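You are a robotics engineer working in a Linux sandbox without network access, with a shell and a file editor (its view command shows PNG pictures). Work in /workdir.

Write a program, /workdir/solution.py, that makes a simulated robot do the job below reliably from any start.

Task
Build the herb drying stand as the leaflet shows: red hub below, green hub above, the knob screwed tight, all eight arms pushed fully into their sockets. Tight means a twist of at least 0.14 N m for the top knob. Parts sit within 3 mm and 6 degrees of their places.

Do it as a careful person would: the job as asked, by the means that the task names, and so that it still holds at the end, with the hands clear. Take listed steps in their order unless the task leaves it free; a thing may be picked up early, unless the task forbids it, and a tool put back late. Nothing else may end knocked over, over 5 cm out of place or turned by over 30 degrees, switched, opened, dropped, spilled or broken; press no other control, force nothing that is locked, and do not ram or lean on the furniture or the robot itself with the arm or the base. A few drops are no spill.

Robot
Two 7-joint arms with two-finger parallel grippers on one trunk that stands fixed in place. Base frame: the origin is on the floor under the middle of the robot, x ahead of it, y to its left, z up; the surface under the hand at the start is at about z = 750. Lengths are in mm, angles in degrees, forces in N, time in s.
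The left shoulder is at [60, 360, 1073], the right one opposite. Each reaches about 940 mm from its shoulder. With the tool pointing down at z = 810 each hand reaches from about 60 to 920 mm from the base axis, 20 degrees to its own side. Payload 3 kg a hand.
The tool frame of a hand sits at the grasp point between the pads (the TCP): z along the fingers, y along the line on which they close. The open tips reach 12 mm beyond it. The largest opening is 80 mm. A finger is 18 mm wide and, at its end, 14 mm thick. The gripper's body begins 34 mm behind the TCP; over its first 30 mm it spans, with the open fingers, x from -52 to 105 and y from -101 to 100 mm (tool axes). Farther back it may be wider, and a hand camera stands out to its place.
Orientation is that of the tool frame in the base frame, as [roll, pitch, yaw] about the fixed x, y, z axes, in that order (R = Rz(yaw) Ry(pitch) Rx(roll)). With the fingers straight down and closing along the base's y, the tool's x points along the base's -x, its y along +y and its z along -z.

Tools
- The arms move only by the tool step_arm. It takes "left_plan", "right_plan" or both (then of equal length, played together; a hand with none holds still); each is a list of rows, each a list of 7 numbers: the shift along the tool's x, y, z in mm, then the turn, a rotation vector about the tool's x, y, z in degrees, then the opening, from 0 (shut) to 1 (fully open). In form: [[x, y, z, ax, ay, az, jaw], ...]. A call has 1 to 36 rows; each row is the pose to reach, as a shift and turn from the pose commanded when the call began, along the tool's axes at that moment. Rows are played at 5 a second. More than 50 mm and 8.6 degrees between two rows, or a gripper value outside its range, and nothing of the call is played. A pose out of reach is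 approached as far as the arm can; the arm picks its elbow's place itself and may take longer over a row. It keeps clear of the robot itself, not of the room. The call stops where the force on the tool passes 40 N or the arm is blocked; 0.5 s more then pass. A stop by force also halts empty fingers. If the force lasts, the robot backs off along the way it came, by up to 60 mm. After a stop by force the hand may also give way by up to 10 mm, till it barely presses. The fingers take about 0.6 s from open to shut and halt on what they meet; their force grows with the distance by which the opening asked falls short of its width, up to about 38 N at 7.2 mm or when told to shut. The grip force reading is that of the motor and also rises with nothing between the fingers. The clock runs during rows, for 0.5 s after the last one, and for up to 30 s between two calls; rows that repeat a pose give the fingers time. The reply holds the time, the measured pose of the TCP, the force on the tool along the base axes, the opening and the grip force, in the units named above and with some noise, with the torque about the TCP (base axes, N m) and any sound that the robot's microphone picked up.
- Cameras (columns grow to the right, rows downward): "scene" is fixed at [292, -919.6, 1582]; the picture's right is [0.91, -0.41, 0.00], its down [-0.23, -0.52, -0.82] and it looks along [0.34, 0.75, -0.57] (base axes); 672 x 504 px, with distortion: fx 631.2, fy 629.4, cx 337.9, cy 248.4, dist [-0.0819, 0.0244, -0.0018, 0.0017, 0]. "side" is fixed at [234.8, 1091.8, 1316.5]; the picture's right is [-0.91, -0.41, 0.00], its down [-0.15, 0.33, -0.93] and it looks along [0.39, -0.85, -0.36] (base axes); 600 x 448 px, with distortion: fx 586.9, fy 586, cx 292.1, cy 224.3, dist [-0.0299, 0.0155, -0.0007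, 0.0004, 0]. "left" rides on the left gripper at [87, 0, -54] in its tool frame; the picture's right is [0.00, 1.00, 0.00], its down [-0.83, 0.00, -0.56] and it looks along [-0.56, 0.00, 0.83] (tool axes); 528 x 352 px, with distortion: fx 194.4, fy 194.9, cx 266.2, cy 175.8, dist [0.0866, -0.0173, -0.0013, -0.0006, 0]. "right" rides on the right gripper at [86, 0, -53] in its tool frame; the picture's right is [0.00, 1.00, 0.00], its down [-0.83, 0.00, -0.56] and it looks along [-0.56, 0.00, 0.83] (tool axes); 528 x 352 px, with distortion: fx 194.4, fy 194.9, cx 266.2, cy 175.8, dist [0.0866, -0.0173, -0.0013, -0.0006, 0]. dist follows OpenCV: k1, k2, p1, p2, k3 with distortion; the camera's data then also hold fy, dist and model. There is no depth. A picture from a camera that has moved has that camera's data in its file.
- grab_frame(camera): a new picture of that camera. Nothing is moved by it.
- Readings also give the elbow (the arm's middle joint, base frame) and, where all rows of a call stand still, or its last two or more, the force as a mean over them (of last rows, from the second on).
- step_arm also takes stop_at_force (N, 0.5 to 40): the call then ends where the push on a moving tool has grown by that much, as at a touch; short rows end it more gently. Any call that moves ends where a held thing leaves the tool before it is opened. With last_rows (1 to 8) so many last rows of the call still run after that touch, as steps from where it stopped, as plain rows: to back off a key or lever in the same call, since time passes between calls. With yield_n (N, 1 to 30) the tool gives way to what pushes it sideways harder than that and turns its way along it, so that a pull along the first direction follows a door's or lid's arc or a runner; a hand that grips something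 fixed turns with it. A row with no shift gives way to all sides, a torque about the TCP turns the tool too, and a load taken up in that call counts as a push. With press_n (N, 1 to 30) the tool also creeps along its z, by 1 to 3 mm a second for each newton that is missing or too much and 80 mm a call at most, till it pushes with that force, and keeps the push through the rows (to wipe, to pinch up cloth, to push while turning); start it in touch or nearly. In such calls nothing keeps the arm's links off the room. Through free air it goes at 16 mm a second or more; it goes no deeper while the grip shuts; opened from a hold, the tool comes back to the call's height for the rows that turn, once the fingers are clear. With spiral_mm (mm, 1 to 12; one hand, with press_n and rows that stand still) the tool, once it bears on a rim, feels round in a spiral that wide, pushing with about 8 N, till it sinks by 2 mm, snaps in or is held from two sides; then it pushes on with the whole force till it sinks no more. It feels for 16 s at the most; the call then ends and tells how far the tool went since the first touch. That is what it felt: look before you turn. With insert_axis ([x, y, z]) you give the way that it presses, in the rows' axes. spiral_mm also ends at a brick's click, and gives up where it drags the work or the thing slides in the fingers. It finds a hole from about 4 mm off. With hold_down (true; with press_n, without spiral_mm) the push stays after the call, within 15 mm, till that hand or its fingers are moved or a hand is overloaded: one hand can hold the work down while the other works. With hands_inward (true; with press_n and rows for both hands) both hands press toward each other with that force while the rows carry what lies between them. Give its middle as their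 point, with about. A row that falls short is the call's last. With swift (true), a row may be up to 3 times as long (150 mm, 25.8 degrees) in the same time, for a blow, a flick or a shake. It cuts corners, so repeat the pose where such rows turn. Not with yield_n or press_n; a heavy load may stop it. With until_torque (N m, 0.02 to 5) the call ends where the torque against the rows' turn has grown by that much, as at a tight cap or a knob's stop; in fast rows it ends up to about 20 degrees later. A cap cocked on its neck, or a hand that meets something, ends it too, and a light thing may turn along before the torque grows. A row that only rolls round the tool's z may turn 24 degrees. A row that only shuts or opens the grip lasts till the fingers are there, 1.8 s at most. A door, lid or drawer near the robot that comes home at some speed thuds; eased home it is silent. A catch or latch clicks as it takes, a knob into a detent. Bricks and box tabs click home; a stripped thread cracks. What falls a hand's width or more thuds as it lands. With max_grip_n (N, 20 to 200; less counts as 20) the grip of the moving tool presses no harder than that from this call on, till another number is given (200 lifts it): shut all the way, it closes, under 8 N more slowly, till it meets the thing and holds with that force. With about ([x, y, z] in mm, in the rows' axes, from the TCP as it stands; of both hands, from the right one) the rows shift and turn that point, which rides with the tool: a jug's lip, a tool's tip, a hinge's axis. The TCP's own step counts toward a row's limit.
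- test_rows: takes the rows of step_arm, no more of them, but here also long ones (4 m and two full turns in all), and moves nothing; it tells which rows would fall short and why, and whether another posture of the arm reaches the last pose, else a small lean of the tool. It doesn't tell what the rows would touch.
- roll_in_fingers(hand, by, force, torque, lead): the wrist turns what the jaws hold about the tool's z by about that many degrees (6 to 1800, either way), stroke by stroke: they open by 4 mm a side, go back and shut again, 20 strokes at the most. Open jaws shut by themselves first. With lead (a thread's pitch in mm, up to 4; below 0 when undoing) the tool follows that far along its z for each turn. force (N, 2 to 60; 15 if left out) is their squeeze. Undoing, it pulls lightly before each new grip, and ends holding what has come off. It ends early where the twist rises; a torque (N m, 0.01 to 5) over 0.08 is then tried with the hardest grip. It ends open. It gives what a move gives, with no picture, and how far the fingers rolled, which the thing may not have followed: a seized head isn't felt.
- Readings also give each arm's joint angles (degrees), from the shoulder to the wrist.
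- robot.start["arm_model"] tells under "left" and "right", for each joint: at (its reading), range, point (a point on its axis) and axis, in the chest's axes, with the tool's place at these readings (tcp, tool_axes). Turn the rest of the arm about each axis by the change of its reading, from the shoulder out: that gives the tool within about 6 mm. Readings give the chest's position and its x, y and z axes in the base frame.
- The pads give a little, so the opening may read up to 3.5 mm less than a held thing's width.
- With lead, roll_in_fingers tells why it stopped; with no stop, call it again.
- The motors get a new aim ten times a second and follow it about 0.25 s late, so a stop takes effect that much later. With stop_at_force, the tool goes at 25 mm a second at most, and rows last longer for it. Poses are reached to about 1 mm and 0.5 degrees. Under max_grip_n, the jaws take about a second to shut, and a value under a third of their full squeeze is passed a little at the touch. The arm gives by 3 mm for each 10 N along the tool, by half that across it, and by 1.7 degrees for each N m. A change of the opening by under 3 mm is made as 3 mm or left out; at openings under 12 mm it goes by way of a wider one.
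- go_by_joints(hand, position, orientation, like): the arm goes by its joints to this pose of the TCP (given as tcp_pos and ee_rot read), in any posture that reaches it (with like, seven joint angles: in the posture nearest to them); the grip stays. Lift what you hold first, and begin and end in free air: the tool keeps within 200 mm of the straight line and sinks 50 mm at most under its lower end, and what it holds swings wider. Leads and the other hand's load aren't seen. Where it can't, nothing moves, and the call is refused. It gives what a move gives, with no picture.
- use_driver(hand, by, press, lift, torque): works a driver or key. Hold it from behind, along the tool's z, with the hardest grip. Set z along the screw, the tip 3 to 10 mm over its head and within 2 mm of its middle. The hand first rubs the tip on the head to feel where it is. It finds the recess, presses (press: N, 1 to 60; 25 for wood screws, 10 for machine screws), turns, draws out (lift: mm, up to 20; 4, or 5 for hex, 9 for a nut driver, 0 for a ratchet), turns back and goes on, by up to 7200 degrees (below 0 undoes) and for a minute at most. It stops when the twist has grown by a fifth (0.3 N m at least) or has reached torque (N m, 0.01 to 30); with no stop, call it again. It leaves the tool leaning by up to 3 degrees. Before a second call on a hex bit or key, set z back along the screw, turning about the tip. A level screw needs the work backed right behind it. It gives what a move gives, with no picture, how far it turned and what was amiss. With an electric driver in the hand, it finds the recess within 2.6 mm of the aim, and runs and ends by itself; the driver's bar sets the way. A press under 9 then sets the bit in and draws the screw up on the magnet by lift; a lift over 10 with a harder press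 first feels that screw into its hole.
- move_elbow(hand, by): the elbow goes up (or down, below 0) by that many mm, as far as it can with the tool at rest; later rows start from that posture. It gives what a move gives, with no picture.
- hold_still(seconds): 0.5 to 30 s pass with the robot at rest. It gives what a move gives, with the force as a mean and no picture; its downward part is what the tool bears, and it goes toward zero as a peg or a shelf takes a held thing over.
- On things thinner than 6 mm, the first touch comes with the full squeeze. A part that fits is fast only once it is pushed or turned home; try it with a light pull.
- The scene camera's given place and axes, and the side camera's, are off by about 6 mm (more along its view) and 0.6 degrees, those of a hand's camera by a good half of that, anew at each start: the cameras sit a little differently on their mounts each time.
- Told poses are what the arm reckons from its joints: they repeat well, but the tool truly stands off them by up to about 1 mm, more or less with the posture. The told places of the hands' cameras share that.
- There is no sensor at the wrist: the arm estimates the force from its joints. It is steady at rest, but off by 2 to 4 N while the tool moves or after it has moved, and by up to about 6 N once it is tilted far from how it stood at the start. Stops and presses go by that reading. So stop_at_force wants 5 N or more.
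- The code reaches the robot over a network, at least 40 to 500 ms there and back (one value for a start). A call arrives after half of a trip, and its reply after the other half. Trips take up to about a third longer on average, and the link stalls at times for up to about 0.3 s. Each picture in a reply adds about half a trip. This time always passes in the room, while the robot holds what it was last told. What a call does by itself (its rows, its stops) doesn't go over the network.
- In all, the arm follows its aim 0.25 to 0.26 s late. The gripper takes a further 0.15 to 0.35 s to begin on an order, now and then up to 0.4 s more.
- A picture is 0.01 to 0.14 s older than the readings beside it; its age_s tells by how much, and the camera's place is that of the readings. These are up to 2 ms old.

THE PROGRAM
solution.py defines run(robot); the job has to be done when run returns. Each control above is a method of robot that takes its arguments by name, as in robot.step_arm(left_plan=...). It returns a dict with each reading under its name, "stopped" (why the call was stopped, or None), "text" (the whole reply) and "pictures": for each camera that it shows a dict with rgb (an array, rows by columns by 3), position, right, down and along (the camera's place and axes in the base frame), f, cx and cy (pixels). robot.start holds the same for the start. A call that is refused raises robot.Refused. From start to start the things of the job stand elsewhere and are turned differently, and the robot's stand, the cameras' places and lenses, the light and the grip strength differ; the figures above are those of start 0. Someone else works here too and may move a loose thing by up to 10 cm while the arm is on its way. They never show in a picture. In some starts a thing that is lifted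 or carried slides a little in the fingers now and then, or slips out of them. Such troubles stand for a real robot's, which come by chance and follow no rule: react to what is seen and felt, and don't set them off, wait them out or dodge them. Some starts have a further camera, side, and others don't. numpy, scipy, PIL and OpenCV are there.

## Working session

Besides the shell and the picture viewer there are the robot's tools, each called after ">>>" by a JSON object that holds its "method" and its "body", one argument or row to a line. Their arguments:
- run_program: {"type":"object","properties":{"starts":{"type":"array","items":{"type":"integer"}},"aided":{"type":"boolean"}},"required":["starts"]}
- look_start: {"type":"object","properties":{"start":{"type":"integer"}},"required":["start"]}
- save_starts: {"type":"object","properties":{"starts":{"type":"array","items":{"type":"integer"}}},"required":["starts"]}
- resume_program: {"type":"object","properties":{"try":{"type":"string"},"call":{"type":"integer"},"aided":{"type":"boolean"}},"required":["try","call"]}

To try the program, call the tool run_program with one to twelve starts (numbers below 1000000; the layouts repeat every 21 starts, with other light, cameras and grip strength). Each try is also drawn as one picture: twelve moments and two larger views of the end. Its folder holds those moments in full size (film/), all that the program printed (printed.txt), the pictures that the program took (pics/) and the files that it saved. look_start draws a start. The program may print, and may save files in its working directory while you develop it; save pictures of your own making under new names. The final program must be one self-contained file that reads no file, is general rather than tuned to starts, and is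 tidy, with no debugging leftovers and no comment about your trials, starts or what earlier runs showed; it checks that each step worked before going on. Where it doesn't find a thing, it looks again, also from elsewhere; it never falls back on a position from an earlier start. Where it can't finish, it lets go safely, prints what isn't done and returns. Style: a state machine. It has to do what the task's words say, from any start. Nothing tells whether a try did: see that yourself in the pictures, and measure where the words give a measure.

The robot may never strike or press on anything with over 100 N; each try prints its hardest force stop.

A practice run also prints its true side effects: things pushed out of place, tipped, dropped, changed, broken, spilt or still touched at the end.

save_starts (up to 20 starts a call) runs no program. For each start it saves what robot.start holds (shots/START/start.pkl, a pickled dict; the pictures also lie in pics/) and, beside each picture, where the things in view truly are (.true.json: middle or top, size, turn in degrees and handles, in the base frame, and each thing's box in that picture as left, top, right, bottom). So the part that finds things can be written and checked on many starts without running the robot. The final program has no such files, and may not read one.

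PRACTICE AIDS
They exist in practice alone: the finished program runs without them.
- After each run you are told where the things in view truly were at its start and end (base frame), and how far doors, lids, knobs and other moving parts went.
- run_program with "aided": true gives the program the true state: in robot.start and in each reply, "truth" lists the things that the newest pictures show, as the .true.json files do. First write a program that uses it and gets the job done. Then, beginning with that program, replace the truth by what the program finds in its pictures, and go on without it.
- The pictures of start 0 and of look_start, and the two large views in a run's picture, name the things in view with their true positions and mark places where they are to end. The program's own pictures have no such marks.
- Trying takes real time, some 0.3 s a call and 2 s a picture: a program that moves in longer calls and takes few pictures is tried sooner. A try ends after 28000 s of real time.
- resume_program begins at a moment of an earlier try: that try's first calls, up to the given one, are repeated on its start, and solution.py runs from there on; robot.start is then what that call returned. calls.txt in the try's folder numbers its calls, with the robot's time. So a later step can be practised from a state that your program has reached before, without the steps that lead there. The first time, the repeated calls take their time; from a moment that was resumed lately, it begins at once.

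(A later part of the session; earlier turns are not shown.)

>>> {"method": "run_program", "body": {
  "starts": [26,210,211,214,215,216,218,220,221,222,223,229]
}}

```text
start 26: the program ran to its end; ended at 1707 s after 644 calls; force stops 0; side effects: none; picture: runs/037_start26/film.png
truly, at the start (base frame, mm): herb stand post middle [850.0, 91.0, 782.0], turned 157.0 degrees; hub spacer middle [616.0, -152.0, 774.0], turned 54.0 degrees; drying arm middle [770.0, 95.0, 773.0], turned 0.0 degrees; drying arm middle [724.0, 95.0, 773.0], turned 0.0 degrees; drying arm middle [678.0, 95.0, 773.0], turned 0.0 degrees; drying arm middle [632.0, 95.0, 773.0], turned 0.0 degrees; red hub middle [838.0, -300.0, 772.0], turned -45.0 degrees; drying arm middle [770.0, -395.0, 773.0], turned 0.0 degrees; drying arm middle [724.0, -395.0, 773.0], turned 0.0 degrees; drying arm middle [678.0, -395.0, 773.0], turned 0.0 degrees; drying arm middle [632.0, -395.0, 773.0], turned 0.0 degrees; green hub middle [908.0, -440.0, 767.0], turned 16.0 degrees; top knob middle [679.0, -287.0, 775.0], turned 159.0 degrees
truly, at the end (base frame, mm): herb stand post middle [750.0, -151.0, 876.0], turned -99.0 degrees; hub spacer middle [750.0, -152.0, 933.0], turned 60.0 degrees; drying arm middle [767.0, -70.0, 918.0], turned -3.0 degrees; drying arm middle [701.0, -84.0, 973.0], turned 61.0 degrees; drying arm middle [818.0, -103.0, 973.0], turned -32.0 degrees; drying arm middle [669.0, -135.0, 917.0], turned -97.0 degrees; red hub middle [750.0, -151.0, 905.0], turned -11.0 degrees; drying arm middle [832.0, -168.0, 917.0], turned 73.0 degrees; drying arm middle [734.0, -233.0, 917.0], turned -22.0 degrees; drying arm middle [799.0, -219.0, 973.0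], turned 10.0 degrees; drying arm middle [682.0, -200.0, 973.0], turned -80.0 degrees; green hub middle [750.0, -151.0, 961.0], turned -9.0 degrees; top knob middle [750.0, -151.0, 990.0], turned -56.0 degrees
truly, parts that move: kitchen scale tare button slides from 0 (shut) to 2 (open) mm: -0 at the start, -0 to -0 on the way, -0 at the end
post: in place
red: in place
spacer: in place
green: in place
knob: in place
knob: tight
red arm 1: in place
red arm 2: in place
red arm 3: in place
red arm 4: in place
green arm 1: in place
green arm 2: in place
green arm 3: in place
green arm 4: in place
The stand is built.

start 210: the program ran to its end; ended at 1661 s after 662 calls; force stops 0; side effects: none; picture: runs/037_start210/film.png
truly, at the start (base frame, mm): herb stand post middle [850.0, 291.0, 782.0], turned 158.0 degrees; hub spacer middle [606.0, 18.0, 774.0], turned -37.0 degrees; drying arm middle [770.0, 295.0, 773.0], turned 0.0 degrees; drying arm middle [724.0, 295.0, 773.0], turned 0.0 degrees; drying arm middle [678.0, 295.0, 773.0], turned 0.0 degrees; drying arm middle [632.0, 295.0, 773.0], turned 0.0 degrees; red hub middle [878.0, -111.0, 772.0], turned 135.0 degrees; drying arm middle [770.0, -195.0, 773.0], turned 0.0 degrees; drying arm middle [724.0, -195.0, 773.0], turned 0.0 degrees; drying arm middle [678.0, -195.0, 773.0], turned 0.0 degrees; drying arm middle [632.0, -195.0, 773.0], turned 0.0 degrees; green hub middle [874.0, -289.0, 772.0], turned -46.0 degrees; top knob middle [660.0, -70.0, 775.0], turned -78.0 degrees; herb stand work board middle [740.0, 50.0, 765.0], turned -90.0 degrees; herb stand foot middle [790.0, 50.0, 773.0], turned -90.0 degrees
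truly, at the end (base frame, mm): herb stand post middle [752.0, 51.0, 876.0], turned -66.0 degrees; hub spacer middle [751.0, 50.0, 933.0], turned -60.0 degrees; drying arm middle [828.0, 84.0, 917.0], turned -61.0 degrees; drying arm middle [718.0, 127.0, 917.0], turned 29.0 degrees; drying arm middle [782.0, 128.0, 973.0], turned 2.0 degrees; drying arm middle [674.0, 80.0, 973.0], turned 90.0 degrees; red hub middle [751.0, 51.0, 905.0], turned 114.0 degrees; drying arm middle [785.0, -26.0, 917.0], turned 19.0 degrees; drying arm middle [675.0, 17.0, 917.0], turned -61.0 degrees; drying arm middle [721.0, -27.0, 974.0], turned -38.0 degrees; drying arm middle [829.0, 20.0, 974.0], turned 49.0 degrees; green hub middle [752.0, 50.0, 961.0], turned -66.0 degrees; top knob middle [752.0, 51.0, 990.0], turned 13.0 degrees
truly, parts that move: kitchen scale tare button slides from 0 (shut) to 2 (open) mm: -0 at the start, -0 to -0 on the way, -0 at the end
post: in place
red: in place
spacer: in place
green: in place
knob: in place
knob: tight
red arm 1: in place
red arm 2: in place
red arm 3: in place
red arm 4: in place
put_in: the arm is not clearly seen in the fingers
put_in: the arm is not clearly seen in the fingers
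put_in: the green arm 1 could not be put in as it was held
green arm 1: in place
green arm 2: in place
green arm 3: in place
green arm 4: in place
The stand is built.

start 211: the program ran to its end; ended at 1658 s after 624 calls; force stops 0; side effects: none; picture: runs/037_start211/film.png
truly, at the start (base frame, mm): herb stand post middle [850.0, 191.0, 782.0], turned 160.0 degrees; hub spacer middle [645.0, -20.0, 774.0], turned -124.0 degrees; drying arm middle [770.0, 195.0, 773.0], turned 0.0 degrees; drying arm middle [724.0, 195.0, 773.0], turned 0.0 degrees; drying arm middle [678.0, 195.0, 773.0], turned 0.0 degrees; drying arm middle [632.0, 195.0, 773.0], turned 0.0 degrees; red hub middle [739.0, -167.0, 772.0], turned 87.0 degrees; drying arm middle [770.0, -295.0, 773.0], turned 0.0 degrees; drying arm middle [724.0, -295.0, 773.0], turned 0.0 degrees; drying arm middle [678.0, -295.0, 773.0], turned 0.0 degrees; drying arm middle [632.0, -295.0, 773.0], turned 0.0 degrees; green hub middle [901.0, -289.0, 769.0], turned 2.0 degrees; top knob middle [826.0, -144.0, 775.0], turned -149.0 degrees; herb stand work board middle [740.0, -50.0, 765.0], turned -90.0 degrees; herb stand foot middle [790.0, -50.0, 773.0], turned -90.0 degrees
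truly, at the end (base frame, mm): herb stand post middle [751.0, -51.0, 876.0], turned -109.0 degrees; hub spacer middle [751.0, -51.0, 933.0], turned -99.0 degrees; drying arm middle [779.0, 28.0, 917.0], turned -15.0 degrees; drying arm middle [672.0, -23.0, 917.0], turned 66.0 degrees; drying arm middle [826.0, -15.0, 973.0], turned -39.0 degrees; drying arm middle [715.0, 24.0, 974.0], turned 45.0 degrees; red hub middle [751.0, -51.0, 905.0], turned 70.0 degrees; drying arm middle [829.0, -79.0, 917.0], turned 66.0 degrees; drying arm middle [723.0, -129.0, 917.0], turned -24.0 degrees; drying arm middle [786.0, -126.0, 973.0], turned 11.0 degrees; drying arm middle [676.0, -87.0, 973.0], turned -97.0 degrees; green hub middle [751.0, -51.0, 961.0], turned 70.0 degrees; top knob middle [751.0, -51.0, 990.0], turned 44.0 degrees
gather: the right arm did not get through: stopped (right hand): the held thing left the tool; the commanded pose is now the measured one
post: in place
red: in place
spacer: in place
green: in place
knob: in place
knob: tight
red arm 1: in place
red arm 2: in place
red arm 3: in place
red arm 4: in place
green arm 1: in place
green arm 2: in place
green arm 3: in place
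green arm 4: in place
The stand is built.

start 214: the program ran to its end; ended at 1603 s after 638 calls; force stops 0; side effects: none; picture: runs/037_start214/film.png
truly, at the start (base frame, mm): herb stand post middle [850.0, 191.0, 782.0], turned 161.0 degrees; hub spacer middle [610.0, -2.0, 774.0], turned -74.0 degrees; drying arm middle [770.0, 195.0, 773.0], turned 0.0 degrees; drying arm middle [724.0, 195.0, 773.0], turned 0.0 degrees; drying arm middle [678.0, 195.0, 773.0], turned 0.0 degrees; drying arm middle [632.0, 195.0, 773.0], turned 0.0 degrees; red hub middle [900.0, -201.0, 769.0], turned -30.0 degrees; drying arm middle [770.0, -295.0, 773.0], turned 0.0 degrees; drying arm middle [724.0, -295.0, 773.0], turned 0.0 degrees; drying arm middle [678.0, -295.0, 773.0], turned 0.0 degrees; drying arm middle [632.0, -295.0, 773.0], turned 0.0 degrees; green hub middle [882.0, -345.0, 772.0], turned -83.0 degrees; top knob middle [733.0, -149.0, 775.0], turned 138.0 degrees; herb stand work board middle [740.0, -50.0, 765.0], turned -90.0 degrees; herb stand foot middle [790.0, -50.0, 773.0], turned -90.0 degrees
truly, at the end (base frame, mm): herb stand post middle [752.0, -50.0, 876.0], turned -110.0 degrees; hub spacer middle [752.0, -50.0, 933.0], turned -54.0 degrees; drying arm middle [781.0, 29.0, 917.0], turned -15.0 degrees; drying arm middle [674.0, -22.0, 917.0], turned 66.0 degrees; drying arm middle [828.0, -15.0, 973.0], turned -43.0 degrees; drying arm middle [717.0, 25.0, 973.0], turned 51.0 degrees; red hub middle [753.0, -50.0, 905.0], turned -20.0 degrees; drying arm middle [831.0, -78.0, 917.0], turned 66.0 degrees; drying arm middle [724.0, -128.0, 917.0], turned -24.0 degrees; drying arm middle [788.0,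 -125.0, 973.0], turned 1.0 degrees; drying arm middle [677.0, -85.0, 974.0], turned -81.0 degrees; green hub middle [752.0, -50.0, 961.0], turned -20.0 degrees; top knob middle [752.0, -50.0, 990.0], turned -84.0 degrees
post: in place
red: in place
spacer: in place
green: in place
knob: in place
knob: tight
red arm 1: in place
red arm 2: in place
red arm 3: in place
red arm 4: in place
green arm 1: in place
green arm 2: in place
put_in: the right hand was held up leaving the arm: out of reach
green arm 4: in place
The stand is built.

start 215: the program ran to its end; ended at 1852 s after 679 calls; force stops 0; side effects: none; picture: runs/037_start215/film.png
truly, at the start (base frame, mm): herb stand post middle [850.0, 91.0, 782.0], turned 157.0 degrees; hub spacer middle [616.0, -152.0, 774.0], turned 54.0 degrees; drying arm middle [770.0, 95.0, 773.0], turned 0.0 degrees; drying arm middle [724.0, 95.0, 773.0], turned 0.0 degrees; drying arm middle [678.0, 95.0, 773.0], turned 0.0 degrees; drying arm middle [632.0, 95.0, 773.0], turned 0.0 degrees; red hub middle [838.0, -300.0, 772.0], turned -45.0 degrees; drying arm middle [770.0, -395.0, 773.0], turned 0.0 degrees; drying arm middle [724.0, -395.0, 773.0], turned 0.0 degrees; drying arm middle [678.0, -395.0, 773.0], turned 0.0 degrees; drying arm middle [632.0, -395.0, 773.0], turned 0.0 degrees; green hub middle [908.0, -441.0, 767.0], turned 16.0 degrees; top knob middle [679.0, -287.0, 775.0], turned 159.0 degrees; herb stand work board middle [740.0, -150.0, 765.0], turned -90.0 degrees; herb stand foot middle [790.0, -150.0, 773.0], turned -90.0 degrees
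truly, at the end (base frame, mm): herb stand post middle [751.0, -152.0, 876.0], turned -13.0 degrees; hub spacer middle [752.0, -152.0, 933.0], turned 71.0 degrees; drying arm middle [770.0, -72.0, 917.0], turned -8.0 degrees; drying arm middle [822.0, -109.0, 973.0], turned -47.0 degrees; drying arm middle [707.0, -82.0, 973.0], turned 57.0 degrees; drying arm middle [670.0, -134.0, 917.0], turned -98.0 degrees; red hub middle [752.0, -153.0, 905.0], turned -13.0 degrees; drying arm middle [833.0, -171.0, 918.0], turned 68.0 degrees; drying arm middle [733.0, -235.0, 917.0], turned -18.0 degrees; drying arm middle [795.0, -223.0, 974.0], turned -7.0 degrees; drying arm middle [681.0, -197.0, 974.0], turned -76.0 degrees; green hub middle [751.0, -153.0, 961.0], turned -103.0 degrees; top knob middle [751.0, -152.0, 990.0], turned -61.0 degrees
truly, parts that move: kitchen scale tare button slides from 0 (shut) to 2 (open) mm: -0 at the start, -0 to -0 on the way, -0 at the end
put_in: the left hand was held up leaving the post: out of reach
red: in place
spacer: in place
green: in place
fetch: the knob is no longer where it was
knob: in place
knob: tight
red arm 1: in place
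red arm 2: in place
red arm 3: in place
red arm 4: in place
green arm 1: in place
green arm 2: in place
green arm 3: in place
green arm 4: in place
The stand is built.

start 216: the program ran to its end; ended at 1501 s after 607 calls; force stops 0; side effects: none; picture: runs/037_start216/film.png
truly, at the start (base frame, mm): herb stand post middle [850.0, 241.0, 782.0], turned 158.0 degrees; hub spacer middle [659.0, -6.0, 774.0], turned -29.0 degrees; drying arm middle [770.0, 245.0, 773.0], turned 0.0 degrees; drying arm middle [724.0, 245.0, 773.0], turned 0.0 degrees; drying arm middle [678.0, 245.0, 773.0], turned 0.0 degrees; drying arm middle [632.0, 245.0, 773.0], turned 0.0 degrees; red hub middle [903.0, -122.0, 768.0], turned 83.0 degrees; drying arm middle [770.0, -245.0, 773.0], turned 0.0 degrees; drying arm middle [724.0, -245.0, 773.0], turned 0.0 degrees; drying arm middle [678.0, -245.0, 773.0], turned 0.0 degrees; drying arm middle [632.0, -245.0, 773.0], turned 0.0 degrees; green hub middle [854.0, -308.0, 772.0], turned 56.0 degrees; top knob middle [682.0, -138.0, 775.0], turned -9.0 degrees; herb stand work board middle [740.0, 0.0, 765.0], turned -90.0 degrees; herb stand foot middle [790.0, 0.0, 773.0], turned -90.0 degrees
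truly, at the end (base frame, mm): herb stand post middle [753.0, -13.0, 876.0], turned -109.0 degrees; hub spacer middle [753.0, -13.0, 933.0], turned -31.0 degrees; drying arm middle [781.0, 65.0, 917.0], turned -15.0 degrees; drying arm middle [675.0, 14.0, 918.0], turned 67.0 degrees; drying arm middle [829.0, 22.0, 974.0], turned -47.0 degrees; drying arm middle [718.0, 62.0, 973.0], turned 51.0 degrees; red hub middle [754.0, -14.0, 905.0], turned 71.0 degrees; drying arm middle [832.0, -41.0, 917.0], turned 66.0 degrees; drying arm middle [726.0, -92.0, 917.0], turned -24.0 degrees; drying arm middle [789.0, -89.0, 973.0], turned 0.0 degrees; drying arm middle [678.0, -48.0, 973.0], turned -97.0 degrees; green hub middle [753.0, -13.0, 961.0], turned 70.0 degrees; top knob middle [753.0, -13.0, 990.0], turned 123.0 degrees
post: in place
red: in place
spacer: in place
green: in place
knob: in place
knob: tight
red arm 1: in place
red arm 2: in place
red arm 3: in place
red arm 4: in place
green arm 1: in place
green arm 2: in place
green arm 3: in place
green arm 4: in place
The stand is built.

start 218: the program ran to its end; ended at 1584 s after 621 calls; force stops 0; side effects: none; picture: runs/037_start218/film.png
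truly, at the start (base frame, mm): herb stand post middle [850.0, 291.0, 782.0], turned 158.0 degrees; hub spacer middle [630.0, 47.0, 774.0], turned 47.0 degrees; drying arm middle [770.0, 295.0, 773.0], turned 0.0 degrees; drying arm middle [724.0, 295.0, 773.0], turned 0.0 degrees; drying arm middle [678.0, 295.0, 773.0], turned 0.0 degrees; drying arm middle [632.0, 295.0, 773.0], turned 0.0 degrees; red hub middle [858.0, -90.0, 772.0], turned 159.0 degrees; drying arm middle [770.0, -195.0, 773.0], turned 0.0 degrees; drying arm middle [724.0, -195.0, 773.0], turned 0.0 degrees; drying arm middle [678.0, -195.0, 773.0], turned 0.0 degrees; drying arm middle [632.0, -195.0, 773.0], turned 0.0 degrees; green hub middle [901.0, -226.0, 769.0], turned 122.0 degrees; top knob middle [662.0, -91.0, 775.0], turned -34.0 degrees; herb stand work board middle [740.0, 50.0, 765.0], turned -90.0 degrees; herb stand foot middle [790.0, 50.0, 773.0], turned -90.0 degrees
truly, at the end (base frame, mm): herb stand post middle [752.0, 50.0, 876.0], turned 26.0 degrees; hub spacer middle [752.0, 50.0, 933.0], turned 58.0 degrees; drying arm middle [827.0, 84.0, 918.0], turned -64.0 degrees; drying arm middle [717.0, 126.0, 917.0], turned 29.0 degrees; drying arm middle [779.0, 128.0, 974.0], turned -1.0 degrees; drying arm middle [673.0, 78.0, 974.0], turned 87.0 degrees; red hub middle [752.0, 50.0, 905.0], turned 115.0 degrees; drying arm middle [786.0, -26.0, 917.0], turned 20.0 degrees; drying arm middle [676.0, 15.0, 917.0], turned -61.0 degrees; drying arm middle [830.0, 22.0, 973.0], turned 49.0 degrees; drying arm middle [724.0, -29.0, 973.0], turned -45.0 degrees; green hub middle [752.0, 50.0, 961.0], turned -64.0 degrees; top knob middle [752.0, 50.0, 990.0], turned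 177.0 degrees
truly, parts that move: kitchen scale tare button slides from 0 (shut) to 2 (open) mm: -0 at the start, -0 to -0 on the way, -0 at the end
post: in place
red: in place
spacer: in place
green: in place
knob: in place
knob: tight
red arm 1: in place
red arm 2: in place
red arm 3: in place
red arm 4: in place
green arm 1: in place
green arm 2: in place
green arm 3: in place
green arm 4: in place
The stand is built.

start 220: the program ran to its end; ended at 1343 s after 594 calls; force stops 0; side effects: none; picture: runs/037_start220/film.png
truly, at the start (base frame, mm): herb stand post middle [850.0, 191.0, 782.0], turned 158.0 degrees; hub spacer middle [607.0, -62.0, 774.0], turned -23.0 degrees; drying arm middle [770.0, 195.0, 773.0], turned 0.0 degrees; drying arm middle [724.0, 195.0, 773.0], turned 0.0 degrees; drying arm middle [678.0, 195.0, 773.0], turned 0.0 degrees; drying arm middle [632.0, 195.0, 773.0], turned 0.0 degrees; red hub middle [843.0, -174.0, 772.0], turned -18.0 degrees; drying arm middle [770.0, -295.0, 773.0], turned 0.0 degrees; drying arm middle [724.0, -295.0, 773.0], turned 0.0 degrees; drying arm middle [678.0, -295.0, 773.0], turned 0.0 degrees; drying arm middle [632.0, -295.0, 773.0], turned 0.0 degrees; green hub middle [888.0, -347.0, 772.0], turned -63.0 degrees; top knob middle [649.0, -120.0, 775.0], turned 28.0 degrees; herb stand work board middle [740.0, -50.0, 765.0], turned -90.0 degrees; herb stand foot middle [790.0, -50.0, 773.0], turned -90.0 degrees
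truly, at the end (base frame, mm): herb stand post middle [752.0, -50.0, 876.0], turned -110.0 degrees; hub spacer middle [752.0, -51.0, 933.0], turned -13.0 degrees; drying arm middle [781.0, 27.0, 917.0], turned -16.0 degrees; drying arm middle [674.0, -22.0, 917.0], turned 65.0 degrees; drying arm middle [828.0, -15.0, 973.0], turned -40.0 degrees; drying arm middle [717.0, 26.0, 973.0], turned 50.0 degrees; red hub middle [752.0, -51.0, 905.0], turned -20.0 degrees; drying arm middle [830.0, -80.0, 917.0], turned 65.0 degrees; drying arm middle [723.0, -129.0, 917.0], turned -32.0 degrees; drying arm middle [787.0, -126.0, 973.0], turned 3.0 degrees; drying arm middle [677.0, -85.0, 974.0], turned -82.0 degrees; green hub middle [752.0, -50.0, 961.0], turned -20.0 degrees; top knob middle [752.0, -50.0, 990.0], turned -120.0 degrees
truly, parts that move: kitchen scale tare button slides from 0 (shut) to 2 (open) mm: -0 at the start, -0 to -0 on the way, -0 at the end
post: in place
red: in place
spacer: in place
green: in place
knob: in place
knob: tight
red arm 1: in place
red arm 2: in place
red arm 3: in place
red arm 4: in place
green arm 1: in place
green arm 2: in place
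green arm 3: in place
green arm 4: in place
The stand is built.

start 221: the program ran to its end; ended at 1541 s after 630 calls; force stops 0; side effects: none; picture: runs/037_start221/film.png
truly, at the start (base frame, mm): herb stand post middle [850.0, 91.0, 782.0], turned 159.0 degrees; hub spacer middle [617.0, -138.0, 774.0], turned -120.0 degrees; drying arm middle [770.0, 95.0, 773.0], turned 0.0 degrees; drying arm middle [724.0, 95.0, 773.0], turned 0.0 degrees; drying arm middle [678.0, 95.0, 773.0], turned 0.0 degrees; drying arm middle [632.0, 95.0, 773.0], turned 0.0 degrees; red hub middle [903.0, -272.0, 768.0], turned 179.0 degrees; drying arm middle [770.0, -395.0, 773.0], turned 0.0 degrees; drying arm middle [724.0, -395.0, 773.0], turned 0.0 degrees; drying arm middle [678.0, -395.0, 773.0], turned 0.0 degrees; drying arm middle [632.0, -395.0, 773.0], turned 0.0 degrees; green hub middle [847.0, -455.0, 772.0], turned 167.0 degrees; top knob middle [721.0, -274.0, 775.0], turned 52.0 degrees; herb stand work board middle [740.0, -150.0, 765.0], turned -90.0 degrees; herb stand foot middle [790.0, -150.0, 773.0], turned -90.0 degrees
truly, at the end (base frame, mm): herb stand post middle [752.0, -151.0, 876.0], turned -17.0 degrees; hub spacer middle [752.0, -152.0, 933.0], turned -109.0 degrees; drying arm middle [777.0, -72.0, 917.0], turned -12.0 degrees; drying arm middle [714.0, -77.0, 973.0], turned 48.0 degrees; drying arm middle [673.0, -126.0, 917.0], turned 98.0 degrees; drying arm middle [826.0, -113.0, 973.0], turned -33.0 degrees; red hub middle [752.0, -151.0, 905.0], turned 73.0 degrees; drying arm middle [832.0, -176.0, 917.0], turned 68.0 degrees; drying arm middle [728.0, -231.0, 917.0], turned -22.0 degrees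; drying arm middle [790.0, -225.0, 973.0], turned 2.0 degrees; drying arm middle [679.0, -190.0, 974.0], turned -83.0 degrees; green hub middle [752.0, -151.0, 961.0], turned 162.0 degrees; top knob middle [752.0, -151.0, 990.0], turned -142.0 degrees
truly, parts that move: kitchen scale tare button slides from 0 (shut) to 2 (open) mm: -0 at the start, -0 to -0 on the way, -0 at the end
post: in place
red: in place
spacer: in place
green: in place
knob: in place
knob: tight
red arm 1: in place
red arm 2: in place
red arm 3: in place
red arm 4: in place
green arm 1: in place
green arm 2: in place
green arm 3: in place
green arm 4: in place
The stand is built.

start 222: the program ran to its end; ended at 1440 s after 602 calls; force stops 0; side effects: none; picture: runs/037_start222/film.png
truly, at the start (base frame, mm): herb stand post middle [850.0, 191.0, 782.0], turned 158.0 degrees; hub spacer middle [617.0, -47.0, 774.0], turned -42.0 degrees; drying arm middle [770.0, 195.0, 773.0], turned 0.0 degrees; drying arm middle [724.0, 195.0, 773.0], turned 0.0 degrees; drying arm middle [678.0, 195.0, 773.0], turned 0.0 degrees; drying arm middle [632.0, 195.0, 773.0], turned 0.0 degrees; red hub middle [880.0, -184.0, 772.0], turned 80.0 degrees; drying arm middle [770.0, -295.0, 773.0], turned 0.0 degrees; drying arm middle [724.0, -295.0, 773.0], turned 0.0 degrees; drying arm middle [678.0, -295.0, 773.0], turned 0.0 degrees; drying arm middle [632.0, -295.0, 773.0], turned 0.0 degrees; green hub middle [856.0, -390.0, 772.0], turned -94.0 degrees; top knob middle [637.0, -118.0, 775.0], turned 102.0 degrees; herb stand work board middle [740.0, -50.0, 765.0], turned -90.0 degrees; herb stand foot middle [790.0, -50.0, 773.0], turned -90.0 degrees
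truly, at the end (base frame, mm): herb stand post middle [752.0, -51.0, 876.0], turned -109.0 degrees; hub spacer middle [752.0, -51.0, 933.0], turned -3.0 degrees; drying arm middle [779.0, 28.0, 917.0], turned -15.0 degrees; drying arm middle [673.0, -24.0, 917.0], turned 66.0 degrees; drying arm middle [827.0, -15.0, 974.0], turned -46.0 degrees; drying arm middle [716.0, 24.0, 973.0], turned 51.0 degrees; red hub middle [752.0, -51.0, 905.0], turned 71.0 degrees; drying arm middle [830.0, -79.0, 917.0], turned 64.0 degrees; drying arm middle [724.0, -130.0, 917.0], turned -24.0 degrees; drying arm middle [788.0, -126.0, 973.0], turned 1.0 degrees; drying arm middle [677.0, -87.0, 974.0], turned -81.0 degrees; green hub middle [752.0, -51.0, 961.0], turned -19.0 degrees; top knob middle [752.0, -51.0, 990.0], turned 174.0 degrees
truly, parts that move: kitchen scale tare button slides from 0 (shut) to 2 (open) mm: -0 at the start, -0 to -0 on the way, -0 at the end
post: in place
red: in place
spacer: in place
green: in place
knob: in place
knob: tight
red arm 1: in place
red arm 2: in place
red arm 3: in place
red arm 4: in place
green arm 1: in place
green arm 2: in place
green arm 3: in place
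green arm 4: in place
The stand is built.

start 223: the program ran to its end; ended at 1524 s after 589 calls; force stops 0; side effects: none; picture: runs/037_start223/film.png
truly, at the start (base frame, mm): herb stand post middle [850.0, 241.0, 782.0], turned 147.0 degrees; hub spacer middle [655.0, 40.0, 774.0], turned -90.0 degrees; drying arm middle [770.0, 245.0, 773.0], turned 0.0 degrees; drying arm middle [724.0, 245.0, 773.0], turned 0.0 degrees; drying arm middle [678.0, 245.0, 773.0], turned 0.0 degrees; drying arm middle [632.0, 245.0, 773.0], turned 0.0 degrees; red hub middle [635.0, -114.0, 772.0], turned 85.0 degrees; drying arm middle [770.0, -245.0, 773.0], turned 0.0 degrees; drying arm middle [724.0, -245.0, 773.0], turned 0.0 degrees; drying arm middle [678.0, -245.0, 773.0], turned 0.0 degrees; drying arm middle [632.0, -245.0, 773.0], turned 0.0 degrees; green hub middle [752.0, -367.0, 772.0], turned 161.0 degrees; top knob middle [719.0, -149.0, 775.0], turned 85.0 degrees; herb stand work board middle [740.0, 0.0, 765.0], turned -90.0 degrees; herb stand foot middle [790.0, 0.0, 773.0], turned -90.0 degrees
truly, at the end (base frame, mm): herb stand post middle [753.0, -14.0, 876.0], turned -110.0 degrees; hub spacer middle [754.0, -14.0, 933.0], turned -81.0 degrees; drying arm middle [782.0, 64.0, 917.0], turned -16.0 degrees; drying arm middle [675.0, 15.0, 917.0], turned 65.0 degrees; drying arm middle [829.0, 21.0, 973.0], turned -40.0 degrees; drying arm middle [719.0, 62.0, 974.0], turned 43.0 degrees; red hub middle [753.0, -14.0, 905.0], turned 70.0 degrees; drying arm middle [831.0, -43.0, 917.0], turned 65.0 degrees; drying arm middle [724.0, -92.0, 917.0], turned -25.0 degrees; drying arm middle [788.0, -89.0, 973.0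], turned -1.0 degrees; drying arm middle [678.0, -48.0, 974.0], turned -105.0 degrees; green hub middle [753.0, -14.0, 961.0], turned 160.0 degrees; top knob middle [753.0, -14.0, 990.0], turned -178.0 degrees
truly, parts that move: kitchen scale tare button slides from 0 (shut) to 2 (open) mm: -0 at the start, -0 to -0 on the way, -0 at the end
post: in place
red: in place
spacer: in place
green: in place
knob: in place
knob: tight
red arm 1: in place
red arm 2: in place
red arm 3: in place
red arm 4: in place
green arm 1: in place
green arm 2: in place
green arm 3: in place
green arm 4: in place
The stand is built.

start 229: the program ran to its end; ended at 1478 s after 608 calls; force stops 0; side effects: none; picture: runs/037_start229/film.png
truly, at the start (base frame, mm): herb stand post middle [850.0, 291.0, 782.0], turned 158.0 degrees; hub spacer middle [616.0, 56.0, 774.0], turned 5.0 degrees; drying arm middle [770.0, 295.0, 773.0], turned 0.0 degrees; drying arm middle [724.0, 295.0, 773.0], turned 0.0 degrees; drying arm middle [678.0, 295.0, 773.0], turned 0.0 degrees; drying arm middle [632.0, 295.0, 773.0], turned 0.0 degrees; red hub middle [845.0, -91.0, 772.0], turned -157.0 degrees; drying arm middle [770.0, -195.0, 773.0], turned 0.0 degrees; drying arm middle [724.0, -195.0, 773.0], turned 0.0 degrees; drying arm middle [678.0, -195.0, 773.0], turned 0.0 degrees; drying arm middle [632.0, -195.0, 773.0], turned 0.0 degrees; green hub middle [906.0, -268.0, 768.0], turned -26.0 degrees; top knob middle [687.0, -84.0, 775.0], turned 31.0 degrees; herb stand work board middle [740.0, 50.0, 765.0], turned -90.0 degrees; herb stand foot middle [790.0, 50.0, 773.0], turned -90.0 degrees
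truly, at the end (base frame, mm): herb stand post middle [752.0, 51.0, 876.0], turned 24.0 degrees; hub spacer middle [753.0, 51.0, 933.0], turned 26.0 degrees; drying arm middle [829.0, 85.0, 917.0], turned -61.0 degrees; drying arm middle [719.0, 127.0, 917.0], turned 29.0 degrees; drying arm middle [783.0, 129.0, 974.0], turned -4.0 degrees; drying arm middle [675.0, 81.0, 973.0], turned 95.0 degrees; red hub middle [753.0, 51.0, 905.0], turned -156.0 degrees; drying arm middle [786.0, -25.0, 917.0], turned 19.0 degrees; drying arm middle [676.0, 17.0, 917.0], turned -61.0 degrees; drying arm middle [830.0, 21.0, 973.0], turned 58.0 degrees; drying arm middle [723.0, -27.0, 973.0], turned -44.0 degrees; green hub middle [753.0, 51.0, 961.0], turned -156.0 degrees; top knob middle [752.0, 51.0, 990.0], turned 167.0 degrees
truly, parts that move: kitchen scale tare button slides from 0 (shut) to 2 (open) mm: -0 at the start, -0 to -0 on the way, -0 at the end
post: in place
red: in place
spacer: in place
green: in place
knob: in place
knob: tight
red arm 1: in place
red arm 2: in place
red arm 3: in place
red arm 4: in place
green arm 1: in place
green arm 2: in place
green arm 3: in place
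green arm 4: in place
The stand is built.
```

```bash
cd /workdir; ctx(){ L=$(grep -n "$2" runs/037_start$1/log.txt | head -1 | cut -d: -f1); sed -n "$((L-$3)),$((L+$4))p" runs/037_start$1/log.txt | cut -c1-250; echo; }; ctx 210 "not clearly seen in the fingers" 12 48; ctx 211 "did not get through" 12 22
```

```text
[1949|1009.0|c421|v154]   plan arm [677.92 295.34 772.73] left c8.8 w11.1 lean110 z84 tilt20/38 gc0.0
[2001|1009.0|c421|v154]   plan arm [631.71 295.22 772.75] left c8.9 w11.1 lean110 z84 tilt20/38 gc0.0
[2036|1045.1|c423|v154]   vantage right n6 far133 rise65 head70 lean12 24.8s
[2048|1058.2|c429|v155]   measure arm [155] 1.00 [105] [-0.69 -0.24  0.09  0.    0.08  0.29]
[2053|1058.2|c429|v155]   located arm [ 632.28 -194.73  773.09] [-0. -1. -0.]
[2112|1058.2|c429|v155]   plan arm [ 632.28 -194.73  773.09] right c5.6 w11.1 lean100 z84 tilt10/39 gc0.0
[2120|1076.8|c433|v156]   measure arm [155, 156] 0.99 [105 115] [-0.05  0.18  0.12 -0.09 -0.12 -0.  ]
[2123|1081.8|c436|v156]   took 11.1 22.8
[2126|1084.5|c438|v157]   measure arm [157] 0.89 [51] [ 0.42  0.28 -0.67 -0.17  1.17  0.56]
[2126|1084.5|c438|v157] == put_in green arm 1
[2138|1091.2|c442|v158]   measure arm [158] 0.15 [52] [ 0.06  0.14 -0.59 -0.03  0.53  0.02]
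[2145|1091.2|c442|v158]   measure arm [158] 0.21 [57] [ 1.45 -1.61 -6.52 -0.04  2.74  1.49]
[2145|1091.2|c442|v158] PRINT put_in: the arm is not clearly seen in the fingers
[2145|1091.2|c442|v158] == recover green arm 1
[2167|1098.0|c444|v158]   vantage left n6 far194 rise65 head121 lean31 18.1s
[2175|1104.4|c447|v159]   measure foot [159] 0.86 [781] [-0.35 -0.77 -0.02 -0.53 -0.18 -0.41]
[2178|1104.4|c447|v159]   measure post [159] 0.83 [652] [ 0.37 -0.48 -0.05 -0.26 -0.25  0.14]
[2178|1104.4|c447|v159]   measure foot [159] 1.00 [125] [ 0.23 -0.19 -0.   -0.02  0.04  0.  ]
[2194|1104.4|c447|v159]   vantage left n6 far215 rise40 head-137 lean48 16.1s
[2207|1113.1|c450|v160]   measure foot [159, 160] 0.87 [783 920] [-0.6  -0.46  0.2  -0.13  0.03 -0.31]
[2210|1113.1|c450|v160]   measure post [159, 160] 0.86 [658 760] [-0.02  0.25  0.25  0.08 -0.01  0.04]
[2211|1113.1|c450|v160]   measure foot [159, 160] 0.94 [126 160] [ 0.33 -0.05  0.01  0.29 -0.37 -0.  ]
[2227|1113.1|c450|v160]   vantage left n6 far222 rise30 head90 lean34 15.8s
[2243|1123.6|c453|v161]   measure foot [159, 160, 161] 0.88 [785 925 993] [-0.06  0.13 -0.03 -0.01  0.15 -0.01]
[2250|1123.6|c453|v161]   measure post [159, 160, 161] 0.87 [658 760 824] [ 0.24 -0.18  0.24 -0.06 -0.03  0.04]
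[2252|1123.6|c453|v161]   measure foot [159, 160, 161] 0.90 [125 168 170] [ 0.04 -0.11  0.14 -0.12 -0.16 -0.01]
[2258|1123.6|c453|v161]   in joint red arm 4 0.91 -0.4
[2264|1123.6|c453|v161]   in joint red arm 3 0.93 -0.0
[2272|1123.6|c453|v161]   in joint red arm 2 0.93 -1.2
[2281|1123.6|c453|v161]   in joint red arm 1 0.94 -0.1
[2292|1123.6|c453|v161]   in joint green arm 1 0.23 0.1
[2292|1123.6|c453|v161] == put_in green arm 1
[2307|1145.7|c458|v162]   measure arm [162] 0.26 [55] [-0.26  0.1  -0.39  0.02  0.85  0.18]
[2315|1145.7|c458|v162]   measure arm [162] 0.23 [65] [-0.68 -0.17 -1.57 -0.05  0.31 -0.16]
[2315|1145.7|c458|v162] PRINT put_in: the arm is not clearly seen in the fingers
[2315|1145.7|c458|v162] == recover green arm 1
[2339|1153.3|c460|v162]   vantage left n6 far207 rise54 head133 lean28 20.2s
[2347|1160.7|c463|v163]   measure foot [163] 0.89 [909] [-0.04  0.18 -0.05  0.16  0.15  0.05]
[2350|1160.7|c463|v163]   measure post [163] 0.87 [781] [ 0.4  -0.08 -0.15 -0.01 -0.33  0.  ]
[2350|1160.7|c463|v163]   measure foot [163] 1.00 [129] [-0.03 -0.03  0.04  0.03 -0.15 -0.  ]
[2365|1160.7|c463|v163]   vantage left n6 far215 rise54 head-88 lean42 15.1s
[2377|1169.5|c466|v164]   measure foot [163, 164] 0.89 [906 943] [ 0.04 -0.48  0.13 -0.21 -0.05 -0.05]
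[2382|1169.5|c466|v164]   measure post [163, 164] 0.87 [780 819] [-0.3  -0.13  0.12 -0.1   0.16 -0.02]
[2382|1169.5|c466|v164]   measure foot [163, 164] 1.00 [129 123] [ 0.    0.13  0.    0.18 -0.29 -0.01]
[2400|1169.5|c466|v164]   vantage left n6 far219 rise58 head35 lean31 18.1s
[2416|1180.6|c470|v165]   measure foot [163, 164, 165] 0.90 [908 944 869] [-0.    0.04 -0.16 -0.02  0.09 -0.03]
[2421|1180.6|c470|v165]   measure post [163, 164, 165] 0.88 [778 820 730] [-0.01 -0.33  0.07 -0.15  0.01 -0.01]
[2421|1180.6|c470|v165]   measure foot [163, 164, 165] 1.00 [129 123 137] [ 0.07  0.18 -0.01  0.11  0.03 -0.01]
[2427|1180.6|c470|v165]   in joint red arm 4 0.95 -1.5
[2439|1180.6|c470|v165]   in joint red arm 3 0.88 -1.0
[2449|1180.6|c470|v165]   in joint red arm 2 0.89 -1.3
[2454|1180.6|c470|v165]   in joint red arm 1 0.93 -0.9
[2466|1180.6|c470|v165]   in joint green arm 1 0.35 0.0
[2466|1180.6|c470|v165] == put_in green arm 1
[2499|1205.7|c475|v165]   STOP step_arm stopped in row 4 (right hand): the force on the tool changed by as much as was asked; the commanded pose now lies on the row's line, as far along as the tool got [array([-1.7, -0.3,  1.2]), array([0.3, 0.6, 1.1
[2501|1210.8|c477|v165] PRINT put_in: the green arm 1 could not be put in as it was held
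[2501|1210.8|c477|v165] == recover green arm 1
[2523|1214.5|c479|v165]   vantage left n6 far213 rise53 head114 lean35 20.2s
[2529|1220.9|c482|v166]   measure foot [166] 0.89 [883] [-0.03  0.66 -0.14 -0.04  0.07  0.24]
[2531|1220.9|c482|v166]   measure post [166] 0.89 [743] [ 0.76 -0.22 -0.14 -0.12 -0.47  0.1 ]
[2531|1220.9|c482|v166]   measure foot [166] 1.00 [140] [-0.11 -0.02 -0.06 -0.07 -0.23 -0.  ]

[ 510| 177.6|c51|v15]   measure foot [15] 0.85 [204] [-0.08 -0.29  0.06  0.26 -0.86 -0.97]
[ 510| 177.6|c51|v15] == gather post
[ 511| 177.6|c51|v15]   plan green [ 901.51 -290.24  767.35] NONE
[ 522| 177.6|c51|v15]   vantage right n6 far153 rise62 head143 lean25 11.3s
[ 526| 185.6|c54|v16]   measure green [16] 0.87 [267] [-0.65  1.39  1.19 -0.3  -0.5   0.15]
[ 526| 185.6|c54|v16]   located green [ 900.85 -288.73  768.64] [ 0.38 -0.    0.92]
[ 556| 185.6|c54|v16]   plan green [ 900.85 -288.73  768.64] right c6.5 w17.6 lean46 z16 tilt31/46 gc3.3
[ 562| 200.0|c58|v17]   measure green [16, 17] 0.93 [267 284] [ 0.24 -0.3  -0.21 -0.05 -0.21 -0.13]
[ 565| 206.4|c61|v17]   took 17.4 30.6
[ 569| 209.3|c63|v18]   measure green [18] 0.91 [259] [ 0.58  0.03 -0.45  0.09 -0.47 -0.31]
[ 577| 213.6|c65|v18]   STOP go_by_joints stopped (right hand): the held thing left the tool; the commanded pose is now the measured one [array([ 0.1,  0.3, -0.1]), array([-1.5, -1.1, -0.9])]
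[ 577| 213.6|c65|v18]   TEXT go_by_joints ['heard: thud']
[ 577| 215.3|c65|v18] PRINT gather: the right arm did not get through: stopped (right hand): the held thing left the tool; the commanded pose is now the measured one
[ 577| 215.3|c65|v18] == recover post
[ 580| 215.3|c65|v18]   vantage right n6 far191 rise62 head115 lean2 3.7s
[ 584| 221.3|c68|v19]   measure foot [19] 0.97 [215] [ 0.11  0.68  0.08 -0.74  0.04  0.35]
[ 584| 221.3|c68|v19]   measure foot [19] 0.97 [214] [-0.03 -0.01  0.09 -0.55 -0.38  0.02]
[ 590| 221.3|c68|v19]   vantage right n6 far192 rise59 head-98 lean27 6.6s
[ 594| 227.8|c70|v20]   measure foot [19, 20] 0.97 [215 207] [-0.01 -0.51 -0.01  0.32  0.14 -0.1 ]
[ 595| 227.8|c70|v20]   measure foot [19, 20] 0.97 [215 207] [-0.02  0.    0.02 -0.07 -0.29 -0.01]
[ 600| 227.8|c70|v20]   vantage right n6 far192 rise58 head26 lean15 4.7s
[ 603| 233.3|c72|v21]   measure foot [19, 20, 21] 0.96 [215 207 218] [ 0.08 -0.04  0.03 -0.27  0.32 -0.06]
[ 604| 233.3|c72|v21]   measure foot [19, 20, 21] 0.96 [215 207 218] [-0.01 -0.    0.04 -0.22  0.16  0.  ]
[ 615| 233.3|c72|v21]   in joint post 0.03 0.3
[ 621| 241.6|c74|v21]   vantage left n6 far264 rise75 head-176 lean35 2.9s
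[ 625| 246.6|c77|v22] stock [('foot', 751, -51, 769), ('red', 738, -167, 772), ('spacer', 643, -20, 774), ('knob', 830, -152, 776), ('post', 849, 204, 782), ('arm', 676, 196, 773), ('arm', 630, 197, 773), ('arm', 769, 197, 773), ('arm', 723, 197, 773
[ 629| 252.6|c79|v22]   vantage right n6 far275 rise82 head39 lean30 2.8s
[ 634| 257.4|c82|v23] stock [('foot', 751, -51, 769), ('red', 738, -167, 772), ('spacer', 643, -20, 774), ('knob', 830, -152, 776), ('post', 849, 204, 782), ('arm', 676, 196, 773), ('arm', 630, 197, 773), ('arm', 769, 197, 773), ('arm', 723, 197, 773
[ 638| 257.4|c82|v23]   vantage right n6 far269 rise83 head-149 lean29 3.7s
[ 650| 262.5|c84|v24] stock [('foot', 751, -51, 769), ('red', 738, -167, 772), ('spacer', 643, -20, 774), ('knob', 830, -152, 776), ('post', 849, 204, 782), ('arm', 676, 196, 773), ('arm', 630, 197, 773), ('arm', 769, 197, 773), ('arm', 723, 197, 773
[ 650| 262.5|c84|v24] == gather post
[ 651| 262.5|c84|v24]   plan green [ 830.61 -327.59  771.9 ] right c0.5 w42.8 lean7 z17 tilt7/7 gc0.0
[ 662| 262.5|c84|v24]   plan knob [ 829.56 -152.31  776.18] right c0.7 w27.9 lean15 z18 tilt15/15 gc0.2
[ 662| 262.5|c84|v24] == fetch post
[ 670| 271.6|c86|v24]   vantage left n6 far154 rise71 head89 lean23 5.8s
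```

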